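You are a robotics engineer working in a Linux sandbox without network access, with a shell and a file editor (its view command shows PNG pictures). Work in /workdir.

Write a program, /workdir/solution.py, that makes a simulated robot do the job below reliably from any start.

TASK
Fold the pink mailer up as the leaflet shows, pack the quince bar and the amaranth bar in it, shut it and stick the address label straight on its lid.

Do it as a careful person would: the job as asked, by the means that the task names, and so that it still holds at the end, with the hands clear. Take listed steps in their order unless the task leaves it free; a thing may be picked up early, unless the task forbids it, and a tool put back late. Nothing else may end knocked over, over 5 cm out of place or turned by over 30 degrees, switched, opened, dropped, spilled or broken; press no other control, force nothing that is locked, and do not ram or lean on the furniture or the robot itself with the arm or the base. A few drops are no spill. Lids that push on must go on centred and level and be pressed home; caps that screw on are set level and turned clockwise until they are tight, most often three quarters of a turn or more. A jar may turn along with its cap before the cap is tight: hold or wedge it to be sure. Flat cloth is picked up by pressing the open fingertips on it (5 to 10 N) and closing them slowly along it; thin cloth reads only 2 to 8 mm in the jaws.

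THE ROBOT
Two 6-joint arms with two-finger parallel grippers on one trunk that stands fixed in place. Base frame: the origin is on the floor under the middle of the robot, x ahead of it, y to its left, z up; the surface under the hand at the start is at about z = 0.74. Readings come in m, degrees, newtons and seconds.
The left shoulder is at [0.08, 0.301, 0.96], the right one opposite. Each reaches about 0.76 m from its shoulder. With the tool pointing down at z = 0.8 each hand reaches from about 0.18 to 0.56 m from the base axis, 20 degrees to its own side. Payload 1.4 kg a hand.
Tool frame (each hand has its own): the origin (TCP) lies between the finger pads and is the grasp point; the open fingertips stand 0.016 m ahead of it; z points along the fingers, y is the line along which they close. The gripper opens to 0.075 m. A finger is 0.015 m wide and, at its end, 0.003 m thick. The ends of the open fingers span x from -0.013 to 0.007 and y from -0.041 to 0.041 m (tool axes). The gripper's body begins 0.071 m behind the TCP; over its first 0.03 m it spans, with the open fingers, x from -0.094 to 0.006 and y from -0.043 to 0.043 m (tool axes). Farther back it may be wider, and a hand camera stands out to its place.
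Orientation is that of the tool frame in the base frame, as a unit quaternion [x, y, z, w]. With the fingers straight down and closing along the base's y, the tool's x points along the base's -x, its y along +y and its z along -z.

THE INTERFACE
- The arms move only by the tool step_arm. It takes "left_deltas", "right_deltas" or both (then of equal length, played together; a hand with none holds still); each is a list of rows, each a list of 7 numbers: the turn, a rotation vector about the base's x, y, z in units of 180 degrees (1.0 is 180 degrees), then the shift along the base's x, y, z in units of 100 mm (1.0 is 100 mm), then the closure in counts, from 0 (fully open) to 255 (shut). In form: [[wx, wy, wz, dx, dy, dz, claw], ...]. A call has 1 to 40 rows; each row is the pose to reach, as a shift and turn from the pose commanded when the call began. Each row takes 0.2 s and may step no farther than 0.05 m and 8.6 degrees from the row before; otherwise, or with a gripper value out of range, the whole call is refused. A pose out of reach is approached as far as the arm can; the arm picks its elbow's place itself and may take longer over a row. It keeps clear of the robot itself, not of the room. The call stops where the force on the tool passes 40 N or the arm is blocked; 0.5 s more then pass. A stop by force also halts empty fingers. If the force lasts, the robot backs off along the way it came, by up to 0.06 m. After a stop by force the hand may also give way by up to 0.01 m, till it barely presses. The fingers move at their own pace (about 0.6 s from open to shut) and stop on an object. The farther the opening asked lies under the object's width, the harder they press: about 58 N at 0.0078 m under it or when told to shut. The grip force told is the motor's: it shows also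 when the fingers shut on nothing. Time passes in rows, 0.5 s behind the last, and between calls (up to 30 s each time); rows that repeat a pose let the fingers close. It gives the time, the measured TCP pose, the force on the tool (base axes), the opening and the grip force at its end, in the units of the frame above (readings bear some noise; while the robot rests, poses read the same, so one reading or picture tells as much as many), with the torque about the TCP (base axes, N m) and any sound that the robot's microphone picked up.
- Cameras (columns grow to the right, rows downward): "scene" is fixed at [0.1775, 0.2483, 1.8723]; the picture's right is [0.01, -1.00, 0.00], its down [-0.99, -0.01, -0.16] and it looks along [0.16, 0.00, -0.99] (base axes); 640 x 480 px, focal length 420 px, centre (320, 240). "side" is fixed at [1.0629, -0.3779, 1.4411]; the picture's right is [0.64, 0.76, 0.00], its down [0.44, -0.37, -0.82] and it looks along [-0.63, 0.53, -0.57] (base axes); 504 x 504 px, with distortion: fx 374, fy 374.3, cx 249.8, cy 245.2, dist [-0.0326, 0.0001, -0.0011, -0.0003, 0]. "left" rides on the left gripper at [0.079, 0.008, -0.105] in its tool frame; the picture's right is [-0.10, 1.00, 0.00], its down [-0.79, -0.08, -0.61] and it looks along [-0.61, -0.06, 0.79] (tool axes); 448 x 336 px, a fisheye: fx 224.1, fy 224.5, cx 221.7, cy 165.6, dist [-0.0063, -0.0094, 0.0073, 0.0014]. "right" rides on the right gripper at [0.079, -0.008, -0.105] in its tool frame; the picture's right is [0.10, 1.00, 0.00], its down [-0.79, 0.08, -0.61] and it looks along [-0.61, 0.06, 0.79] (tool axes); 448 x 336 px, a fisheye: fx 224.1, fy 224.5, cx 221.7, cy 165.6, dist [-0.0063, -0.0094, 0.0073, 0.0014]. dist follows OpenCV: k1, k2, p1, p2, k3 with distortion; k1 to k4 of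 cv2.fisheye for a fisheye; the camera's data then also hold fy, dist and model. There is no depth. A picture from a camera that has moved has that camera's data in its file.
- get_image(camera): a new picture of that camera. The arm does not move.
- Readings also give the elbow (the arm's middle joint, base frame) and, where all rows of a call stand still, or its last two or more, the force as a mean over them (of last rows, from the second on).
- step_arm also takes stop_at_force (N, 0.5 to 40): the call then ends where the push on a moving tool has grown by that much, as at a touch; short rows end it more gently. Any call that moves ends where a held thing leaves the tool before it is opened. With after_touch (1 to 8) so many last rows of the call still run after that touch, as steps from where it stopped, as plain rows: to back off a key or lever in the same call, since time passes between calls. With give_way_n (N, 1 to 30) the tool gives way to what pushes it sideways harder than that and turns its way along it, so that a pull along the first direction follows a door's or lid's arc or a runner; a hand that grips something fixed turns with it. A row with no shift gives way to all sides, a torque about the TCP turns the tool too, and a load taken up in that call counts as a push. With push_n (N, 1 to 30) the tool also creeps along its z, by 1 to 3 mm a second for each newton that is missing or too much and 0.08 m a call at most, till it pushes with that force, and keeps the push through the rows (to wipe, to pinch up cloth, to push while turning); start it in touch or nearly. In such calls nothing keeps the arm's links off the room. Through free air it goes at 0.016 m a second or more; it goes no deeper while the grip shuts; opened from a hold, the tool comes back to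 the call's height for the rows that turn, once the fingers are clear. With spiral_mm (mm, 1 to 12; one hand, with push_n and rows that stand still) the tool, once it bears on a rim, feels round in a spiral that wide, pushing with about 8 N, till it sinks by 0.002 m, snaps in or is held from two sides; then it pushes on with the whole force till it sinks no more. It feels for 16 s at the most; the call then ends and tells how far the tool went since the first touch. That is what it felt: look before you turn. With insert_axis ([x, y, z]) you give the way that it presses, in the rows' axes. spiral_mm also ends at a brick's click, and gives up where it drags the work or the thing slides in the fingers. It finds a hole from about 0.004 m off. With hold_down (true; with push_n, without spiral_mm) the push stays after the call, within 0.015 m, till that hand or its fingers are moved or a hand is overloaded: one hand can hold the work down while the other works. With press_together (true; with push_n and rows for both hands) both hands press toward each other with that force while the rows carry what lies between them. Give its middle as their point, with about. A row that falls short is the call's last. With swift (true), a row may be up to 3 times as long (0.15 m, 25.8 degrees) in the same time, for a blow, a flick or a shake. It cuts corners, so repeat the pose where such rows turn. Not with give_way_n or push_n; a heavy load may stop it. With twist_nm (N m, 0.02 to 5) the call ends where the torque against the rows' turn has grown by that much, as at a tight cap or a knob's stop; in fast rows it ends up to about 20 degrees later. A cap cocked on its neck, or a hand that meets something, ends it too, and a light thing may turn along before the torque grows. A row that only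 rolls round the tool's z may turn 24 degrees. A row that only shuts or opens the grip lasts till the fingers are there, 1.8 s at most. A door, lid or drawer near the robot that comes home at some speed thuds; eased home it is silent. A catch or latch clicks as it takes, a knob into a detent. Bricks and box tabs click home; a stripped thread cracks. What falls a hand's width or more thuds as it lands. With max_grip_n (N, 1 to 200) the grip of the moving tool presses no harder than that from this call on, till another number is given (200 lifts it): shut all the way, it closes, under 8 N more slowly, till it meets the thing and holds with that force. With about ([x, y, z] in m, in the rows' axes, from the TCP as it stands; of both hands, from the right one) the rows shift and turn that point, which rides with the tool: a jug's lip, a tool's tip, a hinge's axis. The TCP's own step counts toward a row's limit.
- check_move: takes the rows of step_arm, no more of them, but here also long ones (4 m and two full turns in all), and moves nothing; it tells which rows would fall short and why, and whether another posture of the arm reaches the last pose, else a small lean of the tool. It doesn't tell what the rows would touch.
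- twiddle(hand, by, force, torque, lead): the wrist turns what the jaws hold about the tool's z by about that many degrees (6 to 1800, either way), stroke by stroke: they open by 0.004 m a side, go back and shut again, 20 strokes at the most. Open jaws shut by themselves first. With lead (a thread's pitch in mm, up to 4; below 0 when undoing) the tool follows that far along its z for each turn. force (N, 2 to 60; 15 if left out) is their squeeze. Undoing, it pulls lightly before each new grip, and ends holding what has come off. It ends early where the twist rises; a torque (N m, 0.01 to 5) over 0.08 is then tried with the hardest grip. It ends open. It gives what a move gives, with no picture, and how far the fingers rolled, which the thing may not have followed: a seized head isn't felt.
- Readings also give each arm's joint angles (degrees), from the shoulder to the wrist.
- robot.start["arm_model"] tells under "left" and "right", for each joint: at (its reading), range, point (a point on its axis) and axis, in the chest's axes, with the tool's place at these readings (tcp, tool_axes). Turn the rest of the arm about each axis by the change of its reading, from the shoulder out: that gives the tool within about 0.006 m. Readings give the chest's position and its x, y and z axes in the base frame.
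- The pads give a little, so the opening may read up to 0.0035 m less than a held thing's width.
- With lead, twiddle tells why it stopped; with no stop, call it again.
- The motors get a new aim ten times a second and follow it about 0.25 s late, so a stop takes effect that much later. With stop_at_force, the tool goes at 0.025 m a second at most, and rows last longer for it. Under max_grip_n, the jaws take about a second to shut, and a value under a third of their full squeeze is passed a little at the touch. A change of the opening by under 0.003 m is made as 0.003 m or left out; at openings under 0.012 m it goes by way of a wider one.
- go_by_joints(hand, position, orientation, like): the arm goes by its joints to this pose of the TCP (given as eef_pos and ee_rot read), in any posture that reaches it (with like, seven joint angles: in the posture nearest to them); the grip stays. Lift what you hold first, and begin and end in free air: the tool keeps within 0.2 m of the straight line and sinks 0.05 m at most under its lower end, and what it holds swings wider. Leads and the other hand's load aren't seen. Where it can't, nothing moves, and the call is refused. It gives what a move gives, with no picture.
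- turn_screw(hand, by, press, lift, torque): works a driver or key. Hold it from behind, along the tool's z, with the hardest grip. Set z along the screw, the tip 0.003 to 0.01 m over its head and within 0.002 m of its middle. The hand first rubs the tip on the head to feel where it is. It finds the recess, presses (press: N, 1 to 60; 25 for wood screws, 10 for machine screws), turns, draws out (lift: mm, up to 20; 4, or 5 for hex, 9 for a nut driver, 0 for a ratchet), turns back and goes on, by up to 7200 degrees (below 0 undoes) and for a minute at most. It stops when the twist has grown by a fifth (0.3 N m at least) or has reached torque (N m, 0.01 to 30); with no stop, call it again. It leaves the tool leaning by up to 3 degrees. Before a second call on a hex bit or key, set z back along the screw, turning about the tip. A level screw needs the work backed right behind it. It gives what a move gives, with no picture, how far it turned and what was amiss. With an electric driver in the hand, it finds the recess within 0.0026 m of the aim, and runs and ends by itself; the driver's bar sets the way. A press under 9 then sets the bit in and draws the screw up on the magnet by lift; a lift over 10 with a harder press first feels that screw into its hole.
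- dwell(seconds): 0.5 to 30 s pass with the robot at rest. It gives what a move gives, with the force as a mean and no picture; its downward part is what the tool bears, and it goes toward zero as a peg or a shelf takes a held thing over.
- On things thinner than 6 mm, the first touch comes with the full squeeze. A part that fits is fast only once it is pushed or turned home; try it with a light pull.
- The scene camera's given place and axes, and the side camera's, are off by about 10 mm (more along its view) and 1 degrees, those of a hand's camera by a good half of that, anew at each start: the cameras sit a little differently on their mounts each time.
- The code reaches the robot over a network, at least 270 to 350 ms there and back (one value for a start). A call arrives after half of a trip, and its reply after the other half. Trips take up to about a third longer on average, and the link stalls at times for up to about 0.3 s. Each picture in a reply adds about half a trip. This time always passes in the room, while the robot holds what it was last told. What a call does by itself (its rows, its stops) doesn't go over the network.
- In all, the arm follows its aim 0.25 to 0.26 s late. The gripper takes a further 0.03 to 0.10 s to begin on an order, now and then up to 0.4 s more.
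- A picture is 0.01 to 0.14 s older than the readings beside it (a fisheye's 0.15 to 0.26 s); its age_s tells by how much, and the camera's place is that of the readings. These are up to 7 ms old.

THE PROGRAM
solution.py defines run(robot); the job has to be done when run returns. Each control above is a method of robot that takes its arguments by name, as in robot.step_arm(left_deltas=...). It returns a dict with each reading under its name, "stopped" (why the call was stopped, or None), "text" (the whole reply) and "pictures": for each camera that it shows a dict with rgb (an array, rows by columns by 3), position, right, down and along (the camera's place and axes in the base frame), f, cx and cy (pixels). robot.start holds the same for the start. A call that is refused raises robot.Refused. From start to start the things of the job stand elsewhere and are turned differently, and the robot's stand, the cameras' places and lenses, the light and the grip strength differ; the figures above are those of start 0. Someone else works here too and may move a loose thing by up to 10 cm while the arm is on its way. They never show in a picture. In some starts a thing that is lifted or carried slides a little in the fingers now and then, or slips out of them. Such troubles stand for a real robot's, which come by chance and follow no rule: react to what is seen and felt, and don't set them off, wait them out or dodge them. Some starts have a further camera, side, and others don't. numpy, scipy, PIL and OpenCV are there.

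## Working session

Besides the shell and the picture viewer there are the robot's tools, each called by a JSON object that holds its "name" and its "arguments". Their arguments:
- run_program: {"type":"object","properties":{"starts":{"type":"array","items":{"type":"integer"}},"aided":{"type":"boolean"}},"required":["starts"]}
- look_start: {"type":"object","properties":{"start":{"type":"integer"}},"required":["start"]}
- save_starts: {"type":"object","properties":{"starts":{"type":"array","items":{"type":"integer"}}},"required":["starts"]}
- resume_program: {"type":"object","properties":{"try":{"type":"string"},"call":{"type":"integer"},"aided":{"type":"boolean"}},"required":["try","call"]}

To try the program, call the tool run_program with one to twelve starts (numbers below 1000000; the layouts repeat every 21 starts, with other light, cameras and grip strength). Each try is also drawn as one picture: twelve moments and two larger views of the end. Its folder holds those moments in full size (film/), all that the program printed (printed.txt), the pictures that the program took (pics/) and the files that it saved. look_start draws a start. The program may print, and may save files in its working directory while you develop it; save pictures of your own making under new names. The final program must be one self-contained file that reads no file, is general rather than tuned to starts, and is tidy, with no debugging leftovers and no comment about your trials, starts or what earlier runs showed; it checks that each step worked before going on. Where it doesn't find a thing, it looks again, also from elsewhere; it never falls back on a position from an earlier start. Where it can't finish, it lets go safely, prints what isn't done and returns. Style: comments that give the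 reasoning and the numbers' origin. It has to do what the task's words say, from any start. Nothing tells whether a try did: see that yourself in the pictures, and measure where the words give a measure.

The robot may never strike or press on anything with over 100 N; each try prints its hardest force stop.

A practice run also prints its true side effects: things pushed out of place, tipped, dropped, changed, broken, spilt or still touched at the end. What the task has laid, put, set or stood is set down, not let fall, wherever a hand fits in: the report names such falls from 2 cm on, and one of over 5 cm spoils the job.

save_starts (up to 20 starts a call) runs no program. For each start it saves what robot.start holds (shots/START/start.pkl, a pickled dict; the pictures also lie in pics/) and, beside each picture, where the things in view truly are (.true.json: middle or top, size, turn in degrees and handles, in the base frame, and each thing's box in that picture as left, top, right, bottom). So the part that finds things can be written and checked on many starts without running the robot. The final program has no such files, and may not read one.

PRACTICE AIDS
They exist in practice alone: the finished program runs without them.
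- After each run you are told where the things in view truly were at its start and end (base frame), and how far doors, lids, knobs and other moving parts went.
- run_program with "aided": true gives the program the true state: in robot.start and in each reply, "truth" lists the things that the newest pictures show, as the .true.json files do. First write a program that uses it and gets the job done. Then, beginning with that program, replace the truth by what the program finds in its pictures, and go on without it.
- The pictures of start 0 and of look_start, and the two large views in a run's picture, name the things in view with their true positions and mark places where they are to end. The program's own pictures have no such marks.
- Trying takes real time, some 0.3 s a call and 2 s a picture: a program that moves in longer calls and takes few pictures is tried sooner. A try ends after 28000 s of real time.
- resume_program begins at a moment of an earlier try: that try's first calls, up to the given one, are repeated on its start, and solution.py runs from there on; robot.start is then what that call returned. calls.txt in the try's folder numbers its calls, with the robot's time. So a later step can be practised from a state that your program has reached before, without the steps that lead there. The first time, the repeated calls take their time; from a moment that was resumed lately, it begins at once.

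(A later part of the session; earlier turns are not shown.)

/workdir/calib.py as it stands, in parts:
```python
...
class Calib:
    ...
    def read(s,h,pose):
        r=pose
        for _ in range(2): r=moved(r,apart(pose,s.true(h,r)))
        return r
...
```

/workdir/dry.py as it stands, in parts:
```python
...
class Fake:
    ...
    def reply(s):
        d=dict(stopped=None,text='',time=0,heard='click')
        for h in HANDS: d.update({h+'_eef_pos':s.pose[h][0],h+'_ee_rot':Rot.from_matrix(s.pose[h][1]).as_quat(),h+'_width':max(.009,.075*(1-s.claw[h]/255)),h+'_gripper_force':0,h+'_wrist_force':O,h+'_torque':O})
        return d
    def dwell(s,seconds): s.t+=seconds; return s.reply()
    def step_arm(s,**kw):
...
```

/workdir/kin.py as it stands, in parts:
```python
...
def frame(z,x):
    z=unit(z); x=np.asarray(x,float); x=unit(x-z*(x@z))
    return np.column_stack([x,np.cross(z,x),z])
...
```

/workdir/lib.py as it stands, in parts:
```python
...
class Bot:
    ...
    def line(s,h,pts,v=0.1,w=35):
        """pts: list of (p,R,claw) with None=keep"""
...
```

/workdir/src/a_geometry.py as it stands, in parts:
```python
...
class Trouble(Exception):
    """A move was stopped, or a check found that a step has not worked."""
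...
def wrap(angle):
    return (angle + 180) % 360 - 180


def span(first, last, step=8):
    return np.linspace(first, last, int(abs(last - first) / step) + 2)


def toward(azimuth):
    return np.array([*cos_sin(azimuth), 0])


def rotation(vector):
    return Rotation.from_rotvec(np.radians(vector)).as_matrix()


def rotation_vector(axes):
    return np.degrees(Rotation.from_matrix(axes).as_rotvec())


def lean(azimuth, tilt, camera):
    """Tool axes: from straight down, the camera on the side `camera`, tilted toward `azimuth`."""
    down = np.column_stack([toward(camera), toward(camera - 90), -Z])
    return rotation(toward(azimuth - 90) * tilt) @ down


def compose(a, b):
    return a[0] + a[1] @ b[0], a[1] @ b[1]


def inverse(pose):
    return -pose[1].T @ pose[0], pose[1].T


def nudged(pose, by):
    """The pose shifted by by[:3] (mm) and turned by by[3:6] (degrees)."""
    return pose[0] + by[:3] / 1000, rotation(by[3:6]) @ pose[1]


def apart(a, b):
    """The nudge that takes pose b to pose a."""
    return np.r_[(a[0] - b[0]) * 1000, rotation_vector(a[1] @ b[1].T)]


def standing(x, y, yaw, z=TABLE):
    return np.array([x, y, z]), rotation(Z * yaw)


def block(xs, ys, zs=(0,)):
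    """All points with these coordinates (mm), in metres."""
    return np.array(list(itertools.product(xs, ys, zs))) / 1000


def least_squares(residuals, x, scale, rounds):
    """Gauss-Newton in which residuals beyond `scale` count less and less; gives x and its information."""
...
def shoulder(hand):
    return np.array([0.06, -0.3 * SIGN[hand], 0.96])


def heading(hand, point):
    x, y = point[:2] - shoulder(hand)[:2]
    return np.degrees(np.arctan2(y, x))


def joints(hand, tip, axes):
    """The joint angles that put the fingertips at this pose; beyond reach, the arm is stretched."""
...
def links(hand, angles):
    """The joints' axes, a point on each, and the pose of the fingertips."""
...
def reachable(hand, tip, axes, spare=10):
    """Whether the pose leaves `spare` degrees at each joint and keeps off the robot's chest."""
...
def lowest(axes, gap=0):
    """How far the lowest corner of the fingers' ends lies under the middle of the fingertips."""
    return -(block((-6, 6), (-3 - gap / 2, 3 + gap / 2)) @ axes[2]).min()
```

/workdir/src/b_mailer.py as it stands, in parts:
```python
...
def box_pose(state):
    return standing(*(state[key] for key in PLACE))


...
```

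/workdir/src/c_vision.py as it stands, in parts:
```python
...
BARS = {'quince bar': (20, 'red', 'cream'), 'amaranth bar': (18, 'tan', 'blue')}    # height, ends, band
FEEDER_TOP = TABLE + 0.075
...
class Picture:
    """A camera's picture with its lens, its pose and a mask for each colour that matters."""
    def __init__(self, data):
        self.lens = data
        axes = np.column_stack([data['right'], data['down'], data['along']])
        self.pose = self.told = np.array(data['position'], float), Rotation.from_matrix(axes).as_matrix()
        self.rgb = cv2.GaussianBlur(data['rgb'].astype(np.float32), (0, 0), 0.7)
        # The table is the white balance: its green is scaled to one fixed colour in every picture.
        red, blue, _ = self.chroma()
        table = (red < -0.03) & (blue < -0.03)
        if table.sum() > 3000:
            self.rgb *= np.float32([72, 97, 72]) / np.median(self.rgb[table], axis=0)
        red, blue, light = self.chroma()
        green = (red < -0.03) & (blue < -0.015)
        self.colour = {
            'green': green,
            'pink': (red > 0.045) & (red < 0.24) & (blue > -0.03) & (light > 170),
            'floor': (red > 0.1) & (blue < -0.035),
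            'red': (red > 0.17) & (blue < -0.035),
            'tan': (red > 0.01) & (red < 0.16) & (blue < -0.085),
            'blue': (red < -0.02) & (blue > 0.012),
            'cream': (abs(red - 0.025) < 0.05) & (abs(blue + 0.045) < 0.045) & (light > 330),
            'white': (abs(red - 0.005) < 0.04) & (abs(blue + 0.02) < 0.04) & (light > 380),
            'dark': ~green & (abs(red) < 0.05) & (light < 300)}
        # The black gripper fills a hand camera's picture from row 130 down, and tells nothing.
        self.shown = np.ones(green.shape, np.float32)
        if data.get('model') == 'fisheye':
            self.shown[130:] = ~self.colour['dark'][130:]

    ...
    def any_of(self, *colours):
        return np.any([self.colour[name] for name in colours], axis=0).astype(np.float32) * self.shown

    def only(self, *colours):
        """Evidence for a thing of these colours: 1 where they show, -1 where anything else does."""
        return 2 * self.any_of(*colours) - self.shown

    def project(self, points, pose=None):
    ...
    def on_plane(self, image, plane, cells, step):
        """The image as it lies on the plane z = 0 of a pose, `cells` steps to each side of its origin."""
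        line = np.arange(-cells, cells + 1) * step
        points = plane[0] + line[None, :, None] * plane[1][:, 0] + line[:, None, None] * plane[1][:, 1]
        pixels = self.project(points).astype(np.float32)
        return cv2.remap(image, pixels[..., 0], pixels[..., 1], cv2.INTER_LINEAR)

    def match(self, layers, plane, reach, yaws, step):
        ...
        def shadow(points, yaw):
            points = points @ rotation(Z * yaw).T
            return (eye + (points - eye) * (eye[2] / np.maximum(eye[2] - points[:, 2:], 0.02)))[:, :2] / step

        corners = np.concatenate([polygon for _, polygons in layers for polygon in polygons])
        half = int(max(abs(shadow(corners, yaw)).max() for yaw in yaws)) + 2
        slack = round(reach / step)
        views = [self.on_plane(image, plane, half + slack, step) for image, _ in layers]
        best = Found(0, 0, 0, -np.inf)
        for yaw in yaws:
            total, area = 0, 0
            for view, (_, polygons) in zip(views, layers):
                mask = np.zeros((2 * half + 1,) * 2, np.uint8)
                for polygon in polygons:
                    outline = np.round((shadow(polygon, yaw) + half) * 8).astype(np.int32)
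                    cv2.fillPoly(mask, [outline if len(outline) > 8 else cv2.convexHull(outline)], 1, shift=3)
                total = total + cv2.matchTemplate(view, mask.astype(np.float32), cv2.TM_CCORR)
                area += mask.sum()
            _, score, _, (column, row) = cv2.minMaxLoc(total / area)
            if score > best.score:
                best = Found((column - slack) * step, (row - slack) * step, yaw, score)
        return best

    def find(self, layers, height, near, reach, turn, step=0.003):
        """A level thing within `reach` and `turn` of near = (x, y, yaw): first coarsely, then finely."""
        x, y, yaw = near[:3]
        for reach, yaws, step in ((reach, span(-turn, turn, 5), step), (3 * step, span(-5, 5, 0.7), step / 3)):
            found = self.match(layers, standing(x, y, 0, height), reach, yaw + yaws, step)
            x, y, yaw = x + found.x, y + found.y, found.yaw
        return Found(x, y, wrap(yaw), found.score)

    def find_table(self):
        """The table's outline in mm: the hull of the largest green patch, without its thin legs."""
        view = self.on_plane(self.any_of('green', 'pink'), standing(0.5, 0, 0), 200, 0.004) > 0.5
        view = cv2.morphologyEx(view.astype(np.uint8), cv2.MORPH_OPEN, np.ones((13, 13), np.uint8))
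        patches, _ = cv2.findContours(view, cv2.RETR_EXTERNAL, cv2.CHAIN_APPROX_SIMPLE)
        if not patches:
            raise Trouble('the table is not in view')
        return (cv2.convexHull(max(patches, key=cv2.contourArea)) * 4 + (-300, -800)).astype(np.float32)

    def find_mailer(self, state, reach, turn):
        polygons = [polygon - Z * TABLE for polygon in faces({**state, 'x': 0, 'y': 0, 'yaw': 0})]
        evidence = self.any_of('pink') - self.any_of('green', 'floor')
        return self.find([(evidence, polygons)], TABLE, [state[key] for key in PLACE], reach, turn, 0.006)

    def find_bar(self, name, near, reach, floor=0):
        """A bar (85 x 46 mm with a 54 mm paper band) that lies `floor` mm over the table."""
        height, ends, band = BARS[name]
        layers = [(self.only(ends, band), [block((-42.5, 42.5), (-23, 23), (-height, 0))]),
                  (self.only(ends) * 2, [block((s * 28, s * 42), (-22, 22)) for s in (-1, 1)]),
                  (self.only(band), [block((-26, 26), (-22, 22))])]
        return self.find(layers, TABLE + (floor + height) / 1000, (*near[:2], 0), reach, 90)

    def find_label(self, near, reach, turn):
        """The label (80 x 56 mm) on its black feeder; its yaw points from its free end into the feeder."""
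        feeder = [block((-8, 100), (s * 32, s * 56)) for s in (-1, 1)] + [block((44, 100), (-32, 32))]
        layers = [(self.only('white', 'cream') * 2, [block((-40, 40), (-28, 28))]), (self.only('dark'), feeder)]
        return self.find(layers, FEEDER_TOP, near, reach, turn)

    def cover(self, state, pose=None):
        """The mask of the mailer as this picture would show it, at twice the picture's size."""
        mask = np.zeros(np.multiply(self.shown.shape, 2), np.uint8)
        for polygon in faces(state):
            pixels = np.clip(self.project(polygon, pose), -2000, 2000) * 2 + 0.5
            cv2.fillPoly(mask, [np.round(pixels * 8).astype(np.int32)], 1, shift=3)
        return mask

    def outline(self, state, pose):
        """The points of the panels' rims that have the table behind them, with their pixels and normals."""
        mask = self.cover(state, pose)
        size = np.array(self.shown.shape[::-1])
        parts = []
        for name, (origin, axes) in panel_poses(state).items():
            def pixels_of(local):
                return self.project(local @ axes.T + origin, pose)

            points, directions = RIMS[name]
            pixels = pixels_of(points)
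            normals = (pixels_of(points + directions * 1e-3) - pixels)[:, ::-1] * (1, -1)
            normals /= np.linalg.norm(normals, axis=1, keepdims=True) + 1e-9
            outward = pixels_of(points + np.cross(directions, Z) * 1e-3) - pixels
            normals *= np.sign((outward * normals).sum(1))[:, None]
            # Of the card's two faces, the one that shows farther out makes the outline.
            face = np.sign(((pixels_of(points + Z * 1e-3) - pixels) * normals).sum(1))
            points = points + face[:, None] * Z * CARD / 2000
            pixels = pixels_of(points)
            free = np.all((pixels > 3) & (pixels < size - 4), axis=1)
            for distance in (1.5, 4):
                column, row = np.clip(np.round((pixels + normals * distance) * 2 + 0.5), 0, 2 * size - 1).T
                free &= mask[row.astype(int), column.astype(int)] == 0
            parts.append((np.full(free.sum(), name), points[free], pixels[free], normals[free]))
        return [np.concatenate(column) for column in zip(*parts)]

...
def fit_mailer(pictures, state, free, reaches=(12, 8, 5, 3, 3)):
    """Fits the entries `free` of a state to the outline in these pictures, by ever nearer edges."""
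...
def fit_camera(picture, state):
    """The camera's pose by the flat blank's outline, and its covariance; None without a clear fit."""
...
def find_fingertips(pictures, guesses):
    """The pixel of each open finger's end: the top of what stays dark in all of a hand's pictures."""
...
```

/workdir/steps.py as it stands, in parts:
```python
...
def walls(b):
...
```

```bash
cd /workdir && python - <<'E'
s=open('src/c_vision.py').read()
a=s.index("            total, area = 0, 0"); b=s.index("            if score > best.score")
s=s[:a]+'''            means = []
            for view, (_, polygons) in zip(views, layers):
                mask = np.zeros((2 * half + 1,) * 2, np.uint8)
                for polygon in polygons:
                    outline = np.round((shadow(polygon, yaw) + half) * 8).astype(np.int32)
                    cv2.fillPoly(mask, [outline if len(outline) > 8 else cv2.convexHull(outline)], 1, shift=3)
                means.append(cv2.matchTemplate(view, np.float32(mask / mask.sum()), cv2.TM_CCORR))
            # The worst layer counts most, so that a wide patch of one colour does not pass for the thing.
            _, score, _, (column, row) = cv2.minMaxLoc(0.6 * np.mean(means, 0) + 0.4 * np.min(means, 0))
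'''+s[b:]
s=s.replace("self.only(ends) * 2","self.only(ends)").replace("self.only('white', 'cream') * 2","self.only('white', 'cream')")
s=s.replace("""        layers = [(self.only(ends, band), [""","""        layers = [(self.shown - 2 * self.any_of('green', 'pink'), [""").replace("(self.only(band), [block((-26, 26), (-22, 22))])]","(self.any_of(band) * 1.3 - self.any_of(ends, 'green', 'pink'), [block((-26, 26), (-22, 22))])]")
a=s.index('        """The table\'s outline'); b=s.index("    def find_mailer")
s=s[:a]+'''        """The table's outline in mm: the hull of the wide green patches, which leaves out its legs."""
        view = np.uint8(self.on_plane(self.any_of('green'), standing(0.5, 0, 0), 200, 0.004) > 0.5)
        view = cv2.morphologyEx(view, cv2.MORPH_OPEN, np.ones((15, 15), np.uint8))
        if not view.any():
            raise Trouble('the table is not in view')
        return np.float32(cv2.convexHull(cv2.findNonZero(view)) * 4 + (-300, -800))

'''+s[b:]
open('src/c_vision.py','w').write(s)
E
python tmp/v1.py
```

```text
0 pi 0.93   9  -0 | qu 0.96  15   1 | am 0.69  14  -2 | ad 0.74  20  18 [272, 258, 258, 258] [710, 710]
1 pi 0.96  15   1 | qu 0.87  16   2 | am 0.64  13   1 | ad 0.97  16   1 [324, 322, 322, 322] [576, 580]
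2 pi 0.80  10  -0 | qu 0.28 212 -29 | am 0.30 404  55 | ad 0.89  14  -1 [246, 250, 252, 302] [546, 582]
3 pi 0.97  38  -1 | qu 0.91  39  -2 | am 0.23 431  63 | ad 0.98  36  -1 [244, 248, 256, 258] [546, 546]
4 pi 0.70  11   0 | qu 0.64  16   4 | am 0.72  14  -1 | ad 0.99  11   1 [262, 262, 264, 264] [574, 574]
5 pi 0.96   4  -2 | qu 0.90   9  -1 | am 0.65   6  -1 | ad 0.93  16  -0 [312, 316, 324, 326] [546, 586]
6 pi 0.78  13  -0 | qu 0.80  12   0 | am 0.76   8   2 | ad 0.97  18   1 [250, 252, 260, 276] [606, 606]
7 pi 0.68  25  -0 | qu 0.23 292  88 | am 0.84  23   0 | ad 0.97  26   1 [238, 238, 238, 238] [538, 542]
8 pi 0.83  16   0 | qu 0.93  21  -0 | am 0.68  24   0 | ad 0.95  15   0 [294, 296, 300, 304] [606, 616]
9 pi 0.76   1   0 | qu 0.38 313  81 | am 0.62   6   4 | ad 0.97   3   1 [210, 210, 218, 222] [646, 646]
10 pi 0.68  23  -0 | qu 0.93  16  -1 | am 0.84  14  -1 | ad 0.66  55  48 [246, 246, 248, 248] [602, 602]
11 pi 0.86  31   2 | qu 0.97  30   3 | am 0.72  35   3 | ad 0.96  33   2 [300, 294, 288, 286] [616, 620]
12 pi 0.76   4  -0 | qu 0.99   5  -1 | am 0.69   5   0 | ad 0.98   7   0 [216, 206, 206, 232] [530, 536]
13 pi 0.71  14   0 | qu 0.89  16   0 | am 0.69  18  -2 | ad 0.90  13   0 [306, 306, 306, 308] [476, 476]
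14 pi 0.71  21  -1 | qu 0.38 374 -79 | am 0.71  17   0 | ad 0.88  25   0 [246, 246, 246, 246] [650, 650]
15 pi 0.64   6  -0 | qu 0.97   4   0 | am 0.77   3  -0 | ad 0.76   7  24 [198, 200, 204, 204] [594, 594]
16 pi 0.85  16   0 | qu 0.96  22   0 | am 0.59  17   0 | ad 0.94  16   2 [290, 290, 290, 300] [544, 546]
17 pi 0.83  29  -0 | qu 0.99  28  -0 | am 0.71  29  -1 | ad 0.97  29  -0 [390, 396, 400, 412] [0, 556]
18 pi 0.73   9  -1 | qu 0.34 207 -65 | am 0.33 341  24 | ad 0.99  11  -1 [256, 260, 264, 268] [546, 546]
19 pi 0.78  21   1 | qu 0.44 386  44 | am 0.77  30   1 | ad 0.97  16  -0 [318, 316, 314, 314] [604, 604]
20 pi 0.69   5  -0 | qu 0.94   8   1 | am 0.30 356  -8 | ad 0.97   6  -0 [206, 206, 208, 226] [500, 530]
13.682913064956665
```

```bash
cd /workdir && cat > src/d_arms.py <<'E'
# ------------------------------------------------------------------------------------- calibration

# An arm's errors: six joint offsets (degrees), the sag of joints 2 to 5 (degrees per N m) and the
# nudge of its camera on the mount. The doubts follow the stated few degrees and millimetres.
USUAL_ERRORS = np.r_[np.zeros(6), 0, 0.3, 0.2, 0.2, np.zeros(6)]
ARM_DOUBT = np.r_[1, 1.5, 2, 2, 2, 2.5, 0.05, 0.08, 0.3, 0.3, 5, 5, 5, 0.6, 0.6, 0.6]
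SCENE_DOUBT = np.array([12, 12, 18, 1, 1, 1])
OPEN_TIPS = block((6,), (-39, 39))          # the open fingers' corners on the camera's side
View = namedtuple('View', 'camera picture stand on_blank weight')


def error_basis(hand, pose):
    """How each joint offset and each sag nudges the fingertips at this pose."""
    lines, points, (tip, axes) = links(hand, joints(hand, *pose))
    jacobian = np.vstack([np.cross(lines, tip - points).T * np.radians(1000), lines.T])
    # Rough masses (kg) and centres of the links beyond each joint; the fitted sags take up the scale.
    masses = [(1.47, (points[1] + points[2]) / 2), (0.98, (points[2] + points[3]) / 2),
              (0.47, (points[3] + points[4]) / 2), (0.4, points[4] + 0.02 * axes[:, 2]),
              (0.7, points[4] + 0.085 * axes[:, 2])]
    torques = [lines[k] @ sum(np.cross(centre - points[k], -9.81 * mass * Z) for mass, centre in masses[k - 1:])
               for k in range(1, 5)]
    return np.hstack([jacobian, jacobian[:, 1:5] * torques])


class Calibration:
    """The errors of both arms and all three cameras, fitted to pictures of the flat blank."""

    def __init__(self):
        self.errors = {LEFT: USUAL_ERRORS, RIGHT: USUAL_ERRORS, 'scene': np.zeros(6)}
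        self.views = []
        self.stands = []                    # the places (mm, mm, degrees) where the blank was viewed

    def true(self, hand, reading):
        return nudged(reading, error_basis(hand, reading) @ self.errors[hand][:10])

    def reading(self, hand, pose):
        reading = pose
        for _ in range(2):
            reading = nudged(reading, apart(pose, self.true(hand, reading)))
        return reading

    @staticmethod
    def camera_pose(picture, errors):
        if picture.basis is None:
            return nudged(picture.told, errors)
        return compose(nudged(picture.reading, picture.basis @ errors[:10]), nudged(picture.mount, errors[10:]))

    def view(self, camera, picture, state):
        """Where this picture was taken from, as seen from the blank; None if it doesn't show that."""
        found = picture.find_mailer(state, 0.15, 15)
        state = dict(zip(PLACE, found))
        fit = fit_camera(picture, state) if found.score > 0.15 else None
        if fit is None:
            return None
        pose, covariance = fit
        if camera in HANDS:                 # friction in the joints leaves this much unexplained
            covariance = covariance + np.diag([0.5, 0.5, 0.5, 0.1, 0.1, 0.1]) ** 2
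        return View(camera, picture, len(self.stands), compose(inverse(box_pose(state)), pose),
                    np.linalg.cholesky(np.linalg.inv(covariance)).T)

    def add(self, views, state):
        """Fits all errors anew, with these views of the blank at one more stand; gives its place."""
        self.views += views
        self.stands.append([state['x'] * 1000, state['y'] * 1000, state['yaw']])
        # The fingertips in the hand's own pictures tie its camera to the point that does the work.
        tips = {}
        for hand in HANDS:
            pictures = [view.picture for view in self.views if view.camera == hand]
            tips[hand] = pictures[0], find_fingertips(pictures, pictures[0].project(OPEN_TIPS, pictures[0].mount))

        def unpack(x):
            return {'scene': x[:6], LEFT: x[6:22], RIGHT: x[22:38]}, x[38:].reshape(-1, 3)

        def residuals(x):
            errors, stands = unpack(x)
            blanks = [standing(x / 1000, y / 1000, yaw) for x, y, yaw in stands]
            parts = [view.weight @ apart(self.camera_pose(view.picture, errors[view.camera]),
                                         compose(blanks[view.stand], view.on_blank)) for view in self.views]
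            for hand, (picture, pixels) in tips.items():
                parts += [(picture.project(OPEN_TIPS, nudged(picture.mount, errors[hand][10:])) - pixels).ravel(),
                          (errors[hand] - USUAL_ERRORS) / ARM_DOUBT]
            return np.concatenate(parts + [errors['scene'] / SCENE_DOUBT])

        x = np.concatenate([self.errors['scene'], self.errors[LEFT], self.errors[RIGHT], *self.stands])
        self.errors, stands = unpack(least_squares(residuals, x, 2.5, 4)[0])
        self.stands = list(stands)
        return dict(zip(PLACE, stands[-1] / (1000, 1000, 1)))


# ------------------------------------------------------------------------------------------ motion

# A waypoint: the fingertips' true place, the tool's axes, the jaws' gap (mm) and the force (N) that
# the fingertips are to exert there. What is left out stays as it was.
Aim = namedtuple('Aim', 'tip axes gap push', defaults=(None,) * 4)
STILL, RELAX, SHUT = Aim(), Aim(push=ZERO), Aim(gap=0)
OPEN = 75


class Arms:
    """Moves the fingertips to true places, with a force where one is asked for."""

    def __init__(self, robot):
        self.robot = robot
        self.reply = robot.start
        self.calibration = Calibration()
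        self.heard = ''
        self.sent, self.aim = {}, {}
        for hand in HANDS:
            self.take_up(hand, min(self.width(hand), OPEN))

    def width(self, hand):
        return self.reply[f'{hand}_width'] * 1000

    def reading(self, hand):
        axes = Rotation.from_quat(self.reply[f'{hand}_ee_rot']).as_matrix()
        return self.reply[f'{hand}_eef_pos'] + axes @ TIP, axes

    def tip(self, hand):
        return self.calibration.true(hand, self.reading(hand))[0]

    def take_up(self, hand, gap):
        """Goes on from where the hand is: after a stop, the robot's command is its measured pose."""
        self.sent[hand] = self.reading(hand)
        self.aim[hand] = Aim(*self.calibration.true(hand, self.sent[hand]), gap, ZERO)

    def picture(self, camera):
        picture = Picture(self.robot.get_image(camera=camera)['pictures'][camera])
        if camera in HANDS:
            picture.reading = self.reading(camera)
            picture.basis = error_basis(camera, picture.reading)
            picture.mount = compose(inverse(picture.reading), picture.told)
        picture.pose = self.calibration.camera_pose(picture, self.calibration.errors[camera])
        return picture

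    def wait(self, seconds):
        self.reply = self.robot.dwell(seconds=seconds)

    def command(self, hand, aim):
        """The pose to command: the joints are springs, so a force is asked for by aiming beyond."""
        pose = self.calibration.reading(hand, aim[:2])
        if not aim.push.any():
            return pose
        angles = joints(hand, *pose)
        lines, points, _ = links(hand, angles)
        return links(hand, angles + np.degrees(np.cross(lines, pose[0] - points) @ aim.push / STIFFNESS))[2]

    def rows(self, hand, aims, speed):
        """Cuts the way through these waypoints into rows of 0.2 s; gives them and the last waypoint."""
        def between(a, b, count):
            turn = rotation_vector(b[1] @ a[1].T)
            return [(a[0] + (b[0] - a[0]) * t, rotation(turn * t) @ a[1], t) for t in np.arange(1, count + 1) / count]

        def tcp(pose):
            return pose[0] - pose[1] @ TIP, pose[1]

        last, sent, rows = self.aim[hand], tcp(self.sent[hand]), []
        for aim in aims:
            aim = Aim(*(old if new is None else new for old, new in zip(last, aim)))
            shift, turn = np.linalg.norm(apart(aim, last).reshape(2, 3), axis=1)
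            count = max(shift / (speed * 200), turn / 8, abs(aim.gap - last.gap) / 18.8,
                        np.linalg.norm(aim.push - last.push) / 3, 1)
            for tip, axes, t in between(last, aim, int(np.ceil(count - 1e-6))):
                pose = tcp(self.command(hand, Aim(tip, axes, push=last.push + (aim.push - last.push) * t)))
                claw = round(255 * (1 - np.clip(last.gap + (aim.gap - last.gap) * t, 0, OPEN) / OPEN))
                # A row may step 50 mm and 8.6 degrees at the most.
                pieces = int((np.linalg.norm(apart(pose, sent).reshape(2, 3), axis=1) / (49, 8.5)).max()) + 1
                rows += [(place, axes, claw) for place, axes, _ in between(sent, pose, pieces)]
                sent = pose
            last = aim
        return rows, last

    def move(self, paths, speed=0.1, **options):
        """Moves each hand in `paths` through its waypoints; the one with the shorter way waits at its end."""
        plans = {hand: self.rows(hand, aims, speed) for hand, aims in paths.items()}
        count = max(len(rows) for rows, _ in plans.values())
        for first in range(0, count, 40):
            deltas, ends = {}, {}
            for hand, (rows, _) in plans.items():
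                rows = (rows + rows[-1:] * count)[first:min(first + 40, count)]
                tip, axes = self.sent[hand]
                deltas[f'{hand}_deltas'] = [
                    [*(rotation_vector(row[1] @ axes.T) / 180).tolist(),
                     *((row[0] - tip + axes @ TIP) * 10).tolist(), int(row[2])] for row in rows]
                ends[hand] = rows[-1][0] + rows[-1][1] @ TIP, rows[-1][1]
            try:
                self.reply = self.robot.step_arm(**deltas, **options)
            except self.robot.Refused as refusal:
                for hand in paths:
                    self.aim[hand] = Aim(*self.calibration.true(hand, self.sent[hand]), self.aim[hand].gap, ZERO)
                raise Trouble(f'a move was refused: {refusal}')
            self.heard += str(self.reply.get('heard', ''))
            self.sent.update(ends)
            if self.reply['stopped'] or 'out of reach' in self.reply['text']:
                for hand in HANDS if self.reply['stopped'] else paths:
                    self.take_up(hand, self.width(hand) if hand in paths else self.aim[hand].gap)
                raise Trouble(self.reply['stopped'] or 'a pose was out of reach')
        self.aim.update({hand: last for hand, (_, last) in plans.items()})

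    def go(self, hand, *aims, **options):
        self.move({hand: aims}, **options)

    def shifted(self, hand, by, **changes):
        return Aim(self.aim[hand].tip + by, **changes)

    def swing(self, hand, aim):
        """Waypoints to an aim along which all joints turn evenly, never under the straight line."""
        start = self.aim[hand]
        first, last = joints(hand, *start[:2]), joints(hand, *aim[:2])
        count = int((np.linalg.norm(apart(aim, start).reshape(2, 3), axis=1) / (35, 6.5)).max()) + 1
        way = []
        for t in np.arange(1, count) / count:
            tip, axes = links(hand, first + (last - first) * t)[2]
            tip[2] = max(tip[2], start.tip[2] + (aim.tip[2] - start.tip[2]) * t)
            way.append(Aim(tip, axes, aim.gap))
        return way + [aim]

    def park(self, *hands):
        """Swings the hands out to their sides, where they hide nothing from the scene camera."""
        paths = {}
        for hand in hands or HANDS:
            out = -60 * SIGN[hand]
            tip = shoulder(hand) + 0.285 * toward(out) - 0.01 * Z
            if np.linalg.norm(self.aim[hand].tip - tip) > 0.005:
                paths[hand] = self.swing(hand, Aim(tip, lean(out, 5, out + 180)))
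        if paths:
            self.move(paths, speed=0.24)


E
python - <<'E'
s=open('/workdir/src/c_vision.py').read()
s=s.replace("""        self.rgb = cv2.GaussianBlur(""","""        self.reading = self.basis = self.mount = None       # a hand camera's link to its arm
        self.rgb = cv2.GaussianBlur(""")
s=s.replace('''    def outline(self, state, pose):''','''    def misfit(self, state):
        """The area where picture and state disagree, as a share of the pink area that they agree on."""
        mask = self.cover(state)[::2, ::2]
        around = cv2.dilate(mask, np.ones((51, 51), np.uint8)) - mask
        pink = self.any_of('pink')
        return ((self.any_of('green', 'floor') * mask).sum() + (pink * around).sum()) / ((pink * mask).sum() + 1)

    def outline(self, state, pose):''')
open('/workdir/src/c_vision.py','w').write(s)
E
cat > src/e_job.py <<'E'
# ----------------------------------------------------------------------------------------- the job

# The mailer's stations (x, y, yaw). At each, the hands reach the flaps in hand from both sides within
# their joints' ranges, and stay off the robot's chest and the label feeder on the right.
FOR_WALLS = (0.39, 0.05, 0)
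FOR_SIDES = (0.385, 0.105, -90)
FOR_PACKING = (0.41, 0.08, -38)
FOR_LID = (0.395, 0.07, -81)

# The blank turns about the middle of its smallest enclosing circle (radius 245 mm), held between two
# fingertips in opposite nooks of its outline: each nook's corner and its way out.
HUB = np.array([0, 0.045, 0])
NOOKS = [((131.8, 53), (1, 1)), ((131.8, -53), (1, -1)), ((-131.8, -53), (-1, -1)), ((-131.8, 53), (-1, 1))]

# Left of y = 0.44 a bar is clear of the blank and of the hands that fold it.
ASIDE = 0.44
BAR_PLACES = [(0.49, 0.48), (0.36, 0.48), (0.43, 0.48), (0.43, 0.55), (0.52, 0.53), (0.33, 0.53), (0.44, 0.40)]
LID_TOP = 71.5


class Bench(Arms):
    """Finds the things, and keeps track of the mailer."""

    def __init__(self, robot):
        super().__init__(robot)
        self.box = {}
        self.table = None

    def at(self, x, y, z=0):
        """A point of the mailer's frame (mm, z from the table) in the base frame."""
        origin, axes = box_pose(self.box)
        return origin + axes @ (x, y, z) / 1000

    def on_box(self, point):
        origin, axes = box_pose(self.box)
        return (point - origin) @ axes * 1000

    def along(self, x, y, z=0):
        return box_pose(self.box)[1] @ (x, y, z)

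    def to(self, x, y, z, axes=None, gap=None, push=None):
        return Aim(self.at(x, y, z), axes, gap, push)

    def tilted(self, azimuth, tilt, camera, side=1):
        """lean() in the mailer's frame; side = -1 gives the mirror image."""
        if side < 0:
            azimuth, camera = 180 - azimuth, 180 - camera
        return lean(self.box['yaw'] + azimuth, tilt, self.box['yaw'] + camera)

    def inside_table(self, point):
        return cv2.pointPolygonTest(self.table, (point[0] * 1000, point[1] * 1000), True) / 1000

    def off_station(self, station):
        return (np.hypot(self.box['x'] - station[0], self.box['y'] - station[1]) > 0.014
                or abs(wrap(self.box['yaw'] - station[2])) > 6)

    def search(self, what, find, least, hands):
        """Looks for a thing with the scene camera, and then with the hands from several places."""
        self.park()
        found = find(self.picture('scene'))
        for hand, turn in itertools.product(hands, (0, -35, 35)):
            if found.score > least:
                break
            # From 0.26 m up, the fisheye sees all that this hand can reach; the lid stands 0.23 m high.
            axes = lean(turn, 15, turn + 180)
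            self.go(hand, *self.swing(hand, Aim(shoulder(hand) + 0.33 * toward(turn) + 0.04 * Z, axes)), speed=0.2)
            found = find(self.picture(hand))
            self.park()
        if found.score <= least:
            raise Trouble(f'{what} is not to be found')
        return found

    def look(self, guesses=None, cameras=('scene',)):
        """Fits the mailer's place anew, and the folds in `guesses`, each from the best of its angles."""
        guesses = guesses or {}
        pictures = [self.picture(camera) for camera in cameras]

        def misfit(state):
            return np.mean([picture.misfit(state) for picture in pictures])

        def fit(state):
            for name, angles in guesses.items():
                state = min(({**state, name: angle} for angle in angles), key=misfit)
            return fit_mailer(pictures, state, PLACE + tuple(guesses))

        state = fit(self.box)
        if misfit(state) > 0.12:            # it has been pushed, or someone has moved it
            found = pictures[0].find_mailer(self.box, 0.15, 45)
            state = min(state, fit({**self.box, **dict(zip(PLACE, found))}), key=misfit)
        self.box = state

    def view_poses(self, hand, count, seed):
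        """Varied poses, like those of the work, from which this hand's camera sees the blank's middle."""
        random, poses = np.random.default_rng(seed), []
        for _ in range(4000):
            middle = self.at(*random.uniform((-50, -10), (50, 90)))
            out = heading(hand, middle)
            roll = np.linspace(-90, 90, count)[len(poses)]
            axes = lean(out + random.uniform(-100, 100), random.uniform(5, 48), out + 180 + roll)
            # The fingertips then lie in the picture's middle, and the blank's middle 20 degrees above.
            sight = axes @ (-0.31, 0, 0.95)
            tip = middle - sight * random.uniform(0.24, 0.3) + axes @ (-0.078, 0, 0.121)
            if sight[2] < -0.65 and tip[2] > FEEDER_TOP + 0.035 and tip[0] < 0.55 and reachable(hand, tip, axes):
                poses.append(Aim(tip, axes, OPEN))
                if len(poses) == count:
                    break
        return poses

    def calibrate(self, count):
        """Adds `count` views of the flat blank from each hand to the calibration."""
        self.park()
        before = self.picture('scene')
        views = [self.calibration.view('scene', before, self.box)]
        for hand in HANDS:
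            for aim in self.view_poses(hand, count, len(self.calibration.views)):
                self.go(hand, *self.swing(hand, aim), STILL, speed=0.2)
                views.append(self.calibration.view(hand, self.picture(hand), self.box))
            self.go(hand, self.shifted(hand, 0.03 * Z), speed=0.2)
            self.park()
        views = [view for view in views if view]
        if any(sum(view.camera == hand for view in views) < 3 for hand in HANDS):
            raise Trouble('the hands do not see the blank clearly')
        after = self.picture('scene')
        first, last = (picture.find_mailer(self.box, 0.15, 15) for picture in (before, after))
        if np.hypot(first.x - last.x, first.y - last.y) > 0.005 or abs(wrap(first.yaw - last.yaw)) > 1.5:
            raise Trouble('the blank was moved while the hands were viewing it')
        self.box = self.calibration.add(views, self.box)
        after.pose = self.calibration.camera_pose(after, self.calibration.errors['scene'])
        self.table = after.find_table()

    def back_off(self):
        """From wherever a step broke off: lets go, draws the fingers straight back and parks."""
        paths = {hand: [RELAX, Aim(gap=min(self.width(hand) + 12, OPEN)), STILL] for hand in HANDS}
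        self.move(paths, max_grip_n=200)
        for hand in HANDS:
            tip, axes = self.aim[hand][:2]
            for _ in range(12):
                higher = tip + 0.008 * Z - 0.008 * axes[:, 2]
                if higher[2] < TABLE + 0.16 and reachable(hand, higher, axes, 3):
                    tip = higher
            self.go(hand, Aim(tip), Aim(tip - 0.1 * SIGN[hand] * Y * (abs(tip[1]) < 0.25)))
        self.park()


class Job(Bench):
    """The steps. Each begins with the hands parked and a fresh look, so that it can be tried again."""

    def __init__(self, robot):
        super().__init__(robot)
        self.packed = []

    # ------------------------------------------------------------------------------- getting ready

    def survey(self):
        found = self.search('the blank', lambda picture: picture.find_mailer(
            {'x': 0.45, 'y': 0, 'yaw': 0}, 0.35, 180), 0.5, HANDS)
        self.box = dict(zip(PLACE, found))
        self.calibrate(4)

    def find_bar(self, name):
        return self.search(f'the {name}', lambda picture: picture.find_bar(name, (0.45, 0.25), 0.45), 0.5, [LEFT])

    @staticmethod
    def bar_grip(bar, for_packing):
        """Tool axes that take a bar across its width, as upright as the reach allows, or None.

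        Only a lean of 12 degrees along the bar fits between the mailer's walls.
        """
        tip = np.array([bar.x, bar.y, TABLE + 0.006])
        leans = [(12, 0)] if for_packing else sorted(
            itertools.product((12, 0, -12, 22, -22, 32), (0, 8, -8, 15, -15)), key=lambda a: abs(a[0] - 8) + 3 * abs(a[1]))
        ends = sorted((bar.yaw, bar.yaw + 180), key=lambda end: abs(wrap(end - heading(LEFT, tip))))
        for (tilt, across), end in itertools.product(leans, ends):
            axes = rotation(toward(end) * across) @ lean(end, tilt, end + 180)
            if all(reachable(LEFT, tip + Z * up, axes, 6) for up in (0, 0.08)):
                return axes
        return None

    def rake_in(self, bar):
        """Draws a bar that lies beyond the grip's reach 8 cm nearer, with the shut fingers behind it."""
        out = heading(LEFT, np.array(bar[:2]))
        behind = np.array([bar.x, bar.y, TABLE + 0.01]) + 0.062 * toward(out)
        axes = next((axes for axes in (lean(out, tilt, out + 180) for tilt in range(20, 60, 5))
                     if reachable(LEFT, behind + 0.04 * Z, axes, 3)), None)
        if axes is None:
            raise Trouble('a bar lies out of reach')
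        self.go(LEFT, *self.swing(LEFT, Aim(behind + 0.04 * Z, axes, 0)), speed=0.2)
        self.go(LEFT, Aim(behind), Aim(behind - 0.11 * toward(out)), Aim(behind - 0.09 * toward(out) + 0.08 * Z),
                speed=0.06)

    def take_bar(self, name, bar, for_packing):
        """Grips a bar; gives the bar's yaw as the hand's camera saw it just before."""
        for _ in range(4):
            axes = self.bar_grip(bar, for_packing)
            if axes is None:
                raise Trouble(f'the {name} lies where the hand cannot take it')
            tip = np.array([bar.x, bar.y, TABLE + 0.006])
            self.go(LEFT, *self.swing(LEFT, Aim(tip + 0.08 * Z, axes, OPEN)), STILL, speed=0.2)
            seen = self.picture(LEFT).find_bar(name, bar, 0.14)
            if seen.score < 0.4:
                raise Trouble(f'the {name} is no longer where it was')
            turn = wrap(2 * (seen.yaw - bar.yaw)) / 2
            settled = np.hypot(seen.x - bar.x, seen.y - bar.y) < 0.015 and abs(turn) < 6
            bar = seen
            if settled:
                break
        tip = np.array([bar.x, bar.y, TABLE + 0.006])
        self.go(LEFT, Aim(tip + 0.03 * Z, rotation(Z * turn) @ axes), Aim(tip), speed=0.07)
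        self.go(LEFT, SHUT, STILL, STILL, STILL, max_grip_n=18)
        if not 41 < self.width(LEFT) < 50:
            raise Trouble(f'the jaws have not closed on the {name}')
        return bar

    def set_aside(self, name, for_packing=False):
        """Leaves a bar out of the way of the folding, and so that it can be taken for packing."""
        for _ in range(5):
            bar = self.find_bar(name)
            if bar.y > (0.3 if for_packing else ASIDE) and self.bar_grip(bar, True) is not None:
                return bar
            if self.bar_grip(bar, False) is None:
                self.rake_in(bar)
                continue
            others = [self.find_bar(other) for other in BARS if other != name and other not in self.packed]
            bar = self.take_bar(name, bar, False)
            tip, axes = self.aim[LEFT][:2]
            for (x, y), yaw in itertools.product(BAR_PLACES, (10, 190, 40, 220, -20, 160, 70, 250)):
                place, turned = np.array([x, y, tip[2]]), rotation(Z * (yaw - bar.yaw)) @ axes
                roll = joints(LEFT, place, turned)[5] - joints(LEFT, tip, axes)[5]
                if (self.inside_table(place) > 0.035 and reachable(LEFT, place, turned, 6) and abs(roll) < 130
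                        and all(np.hypot(x - other.x, y - other.y) > 0.11 for other in others)):
                    break
            else:
                raise Trouble(f'there is no free place for the {name}')
            # 32 mm clears the other bar, and is no height to fall from.
            self.go(LEFT, Aim(tip + 0.032 * Z), speed=0.06)
            self.go(LEFT, *self.swing(LEFT, Aim(place + 0.032 * Z, turned)), Aim(place + 0.008 * Z), speed=0.12)
            self.go(LEFT, Aim(place), Aim(gap=66), STILL, Aim(place + 0.08 * Z), speed=0.06, max_grip_n=200)
        raise Trouble(f'the {name} does not stay where it is put')

    def clear_table(self):
        for name in sorted(BARS, key=lambda name: -self.find_bar(name).y):
            self.set_aside(name)

    def plan_stroke(self, station):
        """The longest stretch of the blank's way to a station that one pair of nooks allows."""
        def hub(x, y, yaw):
            return np.array([x, y, 0]) + rotation(Z * yaw) @ HUB

        def nook(place, k, clearance):
            origin, axes = standing(*place)
            corner, out = NOOKS[k]
            return origin + axes @ [*(corner + clearance * np.array(out)), 0] / 1000

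        def least_tilt(hand, point):
            out = heading(hand, point)
            return next((tilt for tilt in range(0, 34, 3) if reachable(hand, point, lean(out, tilt, out + 180), 8)), None)

        # First the hub goes to its place, which is clear of the feeder, and then the blank turns about it.
        yaw, start, end = self.box['yaw'], hub(*(self.box[key] for key in PLACE)), hub(*station)
        way = [(point, yaw) for point in np.linspace(start, end, int(np.linalg.norm(end - start) / 0.01) + 2)]
        way += [(end, yaw + turn) for turn in span(0, wrap(station[2] - yaw), 4)]
        way = [(*(point - hub(0, 0, yaw))[:2], yaw) for point, yaw in way]
        strokes = []
        for k in range(4):
            nooks, tilts, beyond = {LEFT: k, RIGHT: (k + 2) % 4}, {LEFT: 0, RIGHT: 0}, set()
            for count, place in enumerate(way + [None]):
                if place is None:
                    break
                points = {hand: nook(place, nooks[hand], 7) for hand in HANDS}
                needs = {hand: least_tilt(hand, nook(place, nooks[hand], 14)) for hand in HANDS}
                off = {hand for hand in HANDS if self.inside_table(points[hand]) < 0.012}
                x, y, _ = points[LEFT] - points[RIGHT]
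                # The arms must not cross, and a finger that has left the table would strike its edge.
                if abs(np.degrees(np.arctan2(x, y))) > 72 or None in needs.values() or beyond - off:
                    break
                tilts, beyond = {hand: max(tilts[hand], needs[hand]) for hand in HANDS}, off
            strokes.append((count - max(tilts.values()) / 100, way[:count], nooks, tilts))
        _, way, nooks, tilts = max(strokes, key=lambda stroke: stroke[0])
        if len(way) < 2:
            raise Trouble('the hands cannot get round the blank')

        def aim(hand, place, clearance, z):
            point = nook(place, nooks[hand], clearance)
            axes = lean(heading(hand, point), tilts[hand], heading(hand, point) + 180)
            return Aim(point + Z * (z / 1000 + lowest(axes)), axes, 0)

        return way, aim

    def bring_blank(self):
        """Slides and turns the flat blank to its first station, and calibrates there more finely."""
        for _ in range(12):
            self.look()
            if not self.off_station(FOR_WALLS):
                return self.calibrate(8)
            way, aim = self.plan_stroke(FOR_WALLS)
            self.move({hand: self.swing(hand, aim(hand, way[0], 18, 100)) + [aim(hand, way[0], 18, 8)]
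                       for hand in HANDS}, speed=0.18)
            # Aimed 3 mm under the table, the fingertips surely stay below the card's top.
            self.move({hand: [aim(hand, way[0], 18, -3)] for hand in HANDS}, speed=0.01)
            self.move({hand: [aim(hand, place, 2, -3) for place in way] for hand in HANDS}, speed=0.06)
            self.move({hand: [aim(hand, way[-1], 20, -1), aim(hand, way[-1], 20, 15)] for hand in HANDS}, speed=0.04)
            self.move({hand: [aim(hand, way[-1], 20, 105)] for hand in HANDS}, speed=0.18)
            self.park()
            self.box.update(zip(PLACE, way[-1]))
        raise Trouble('the blank does not come to its station')

E
```

```text
(no output)
```

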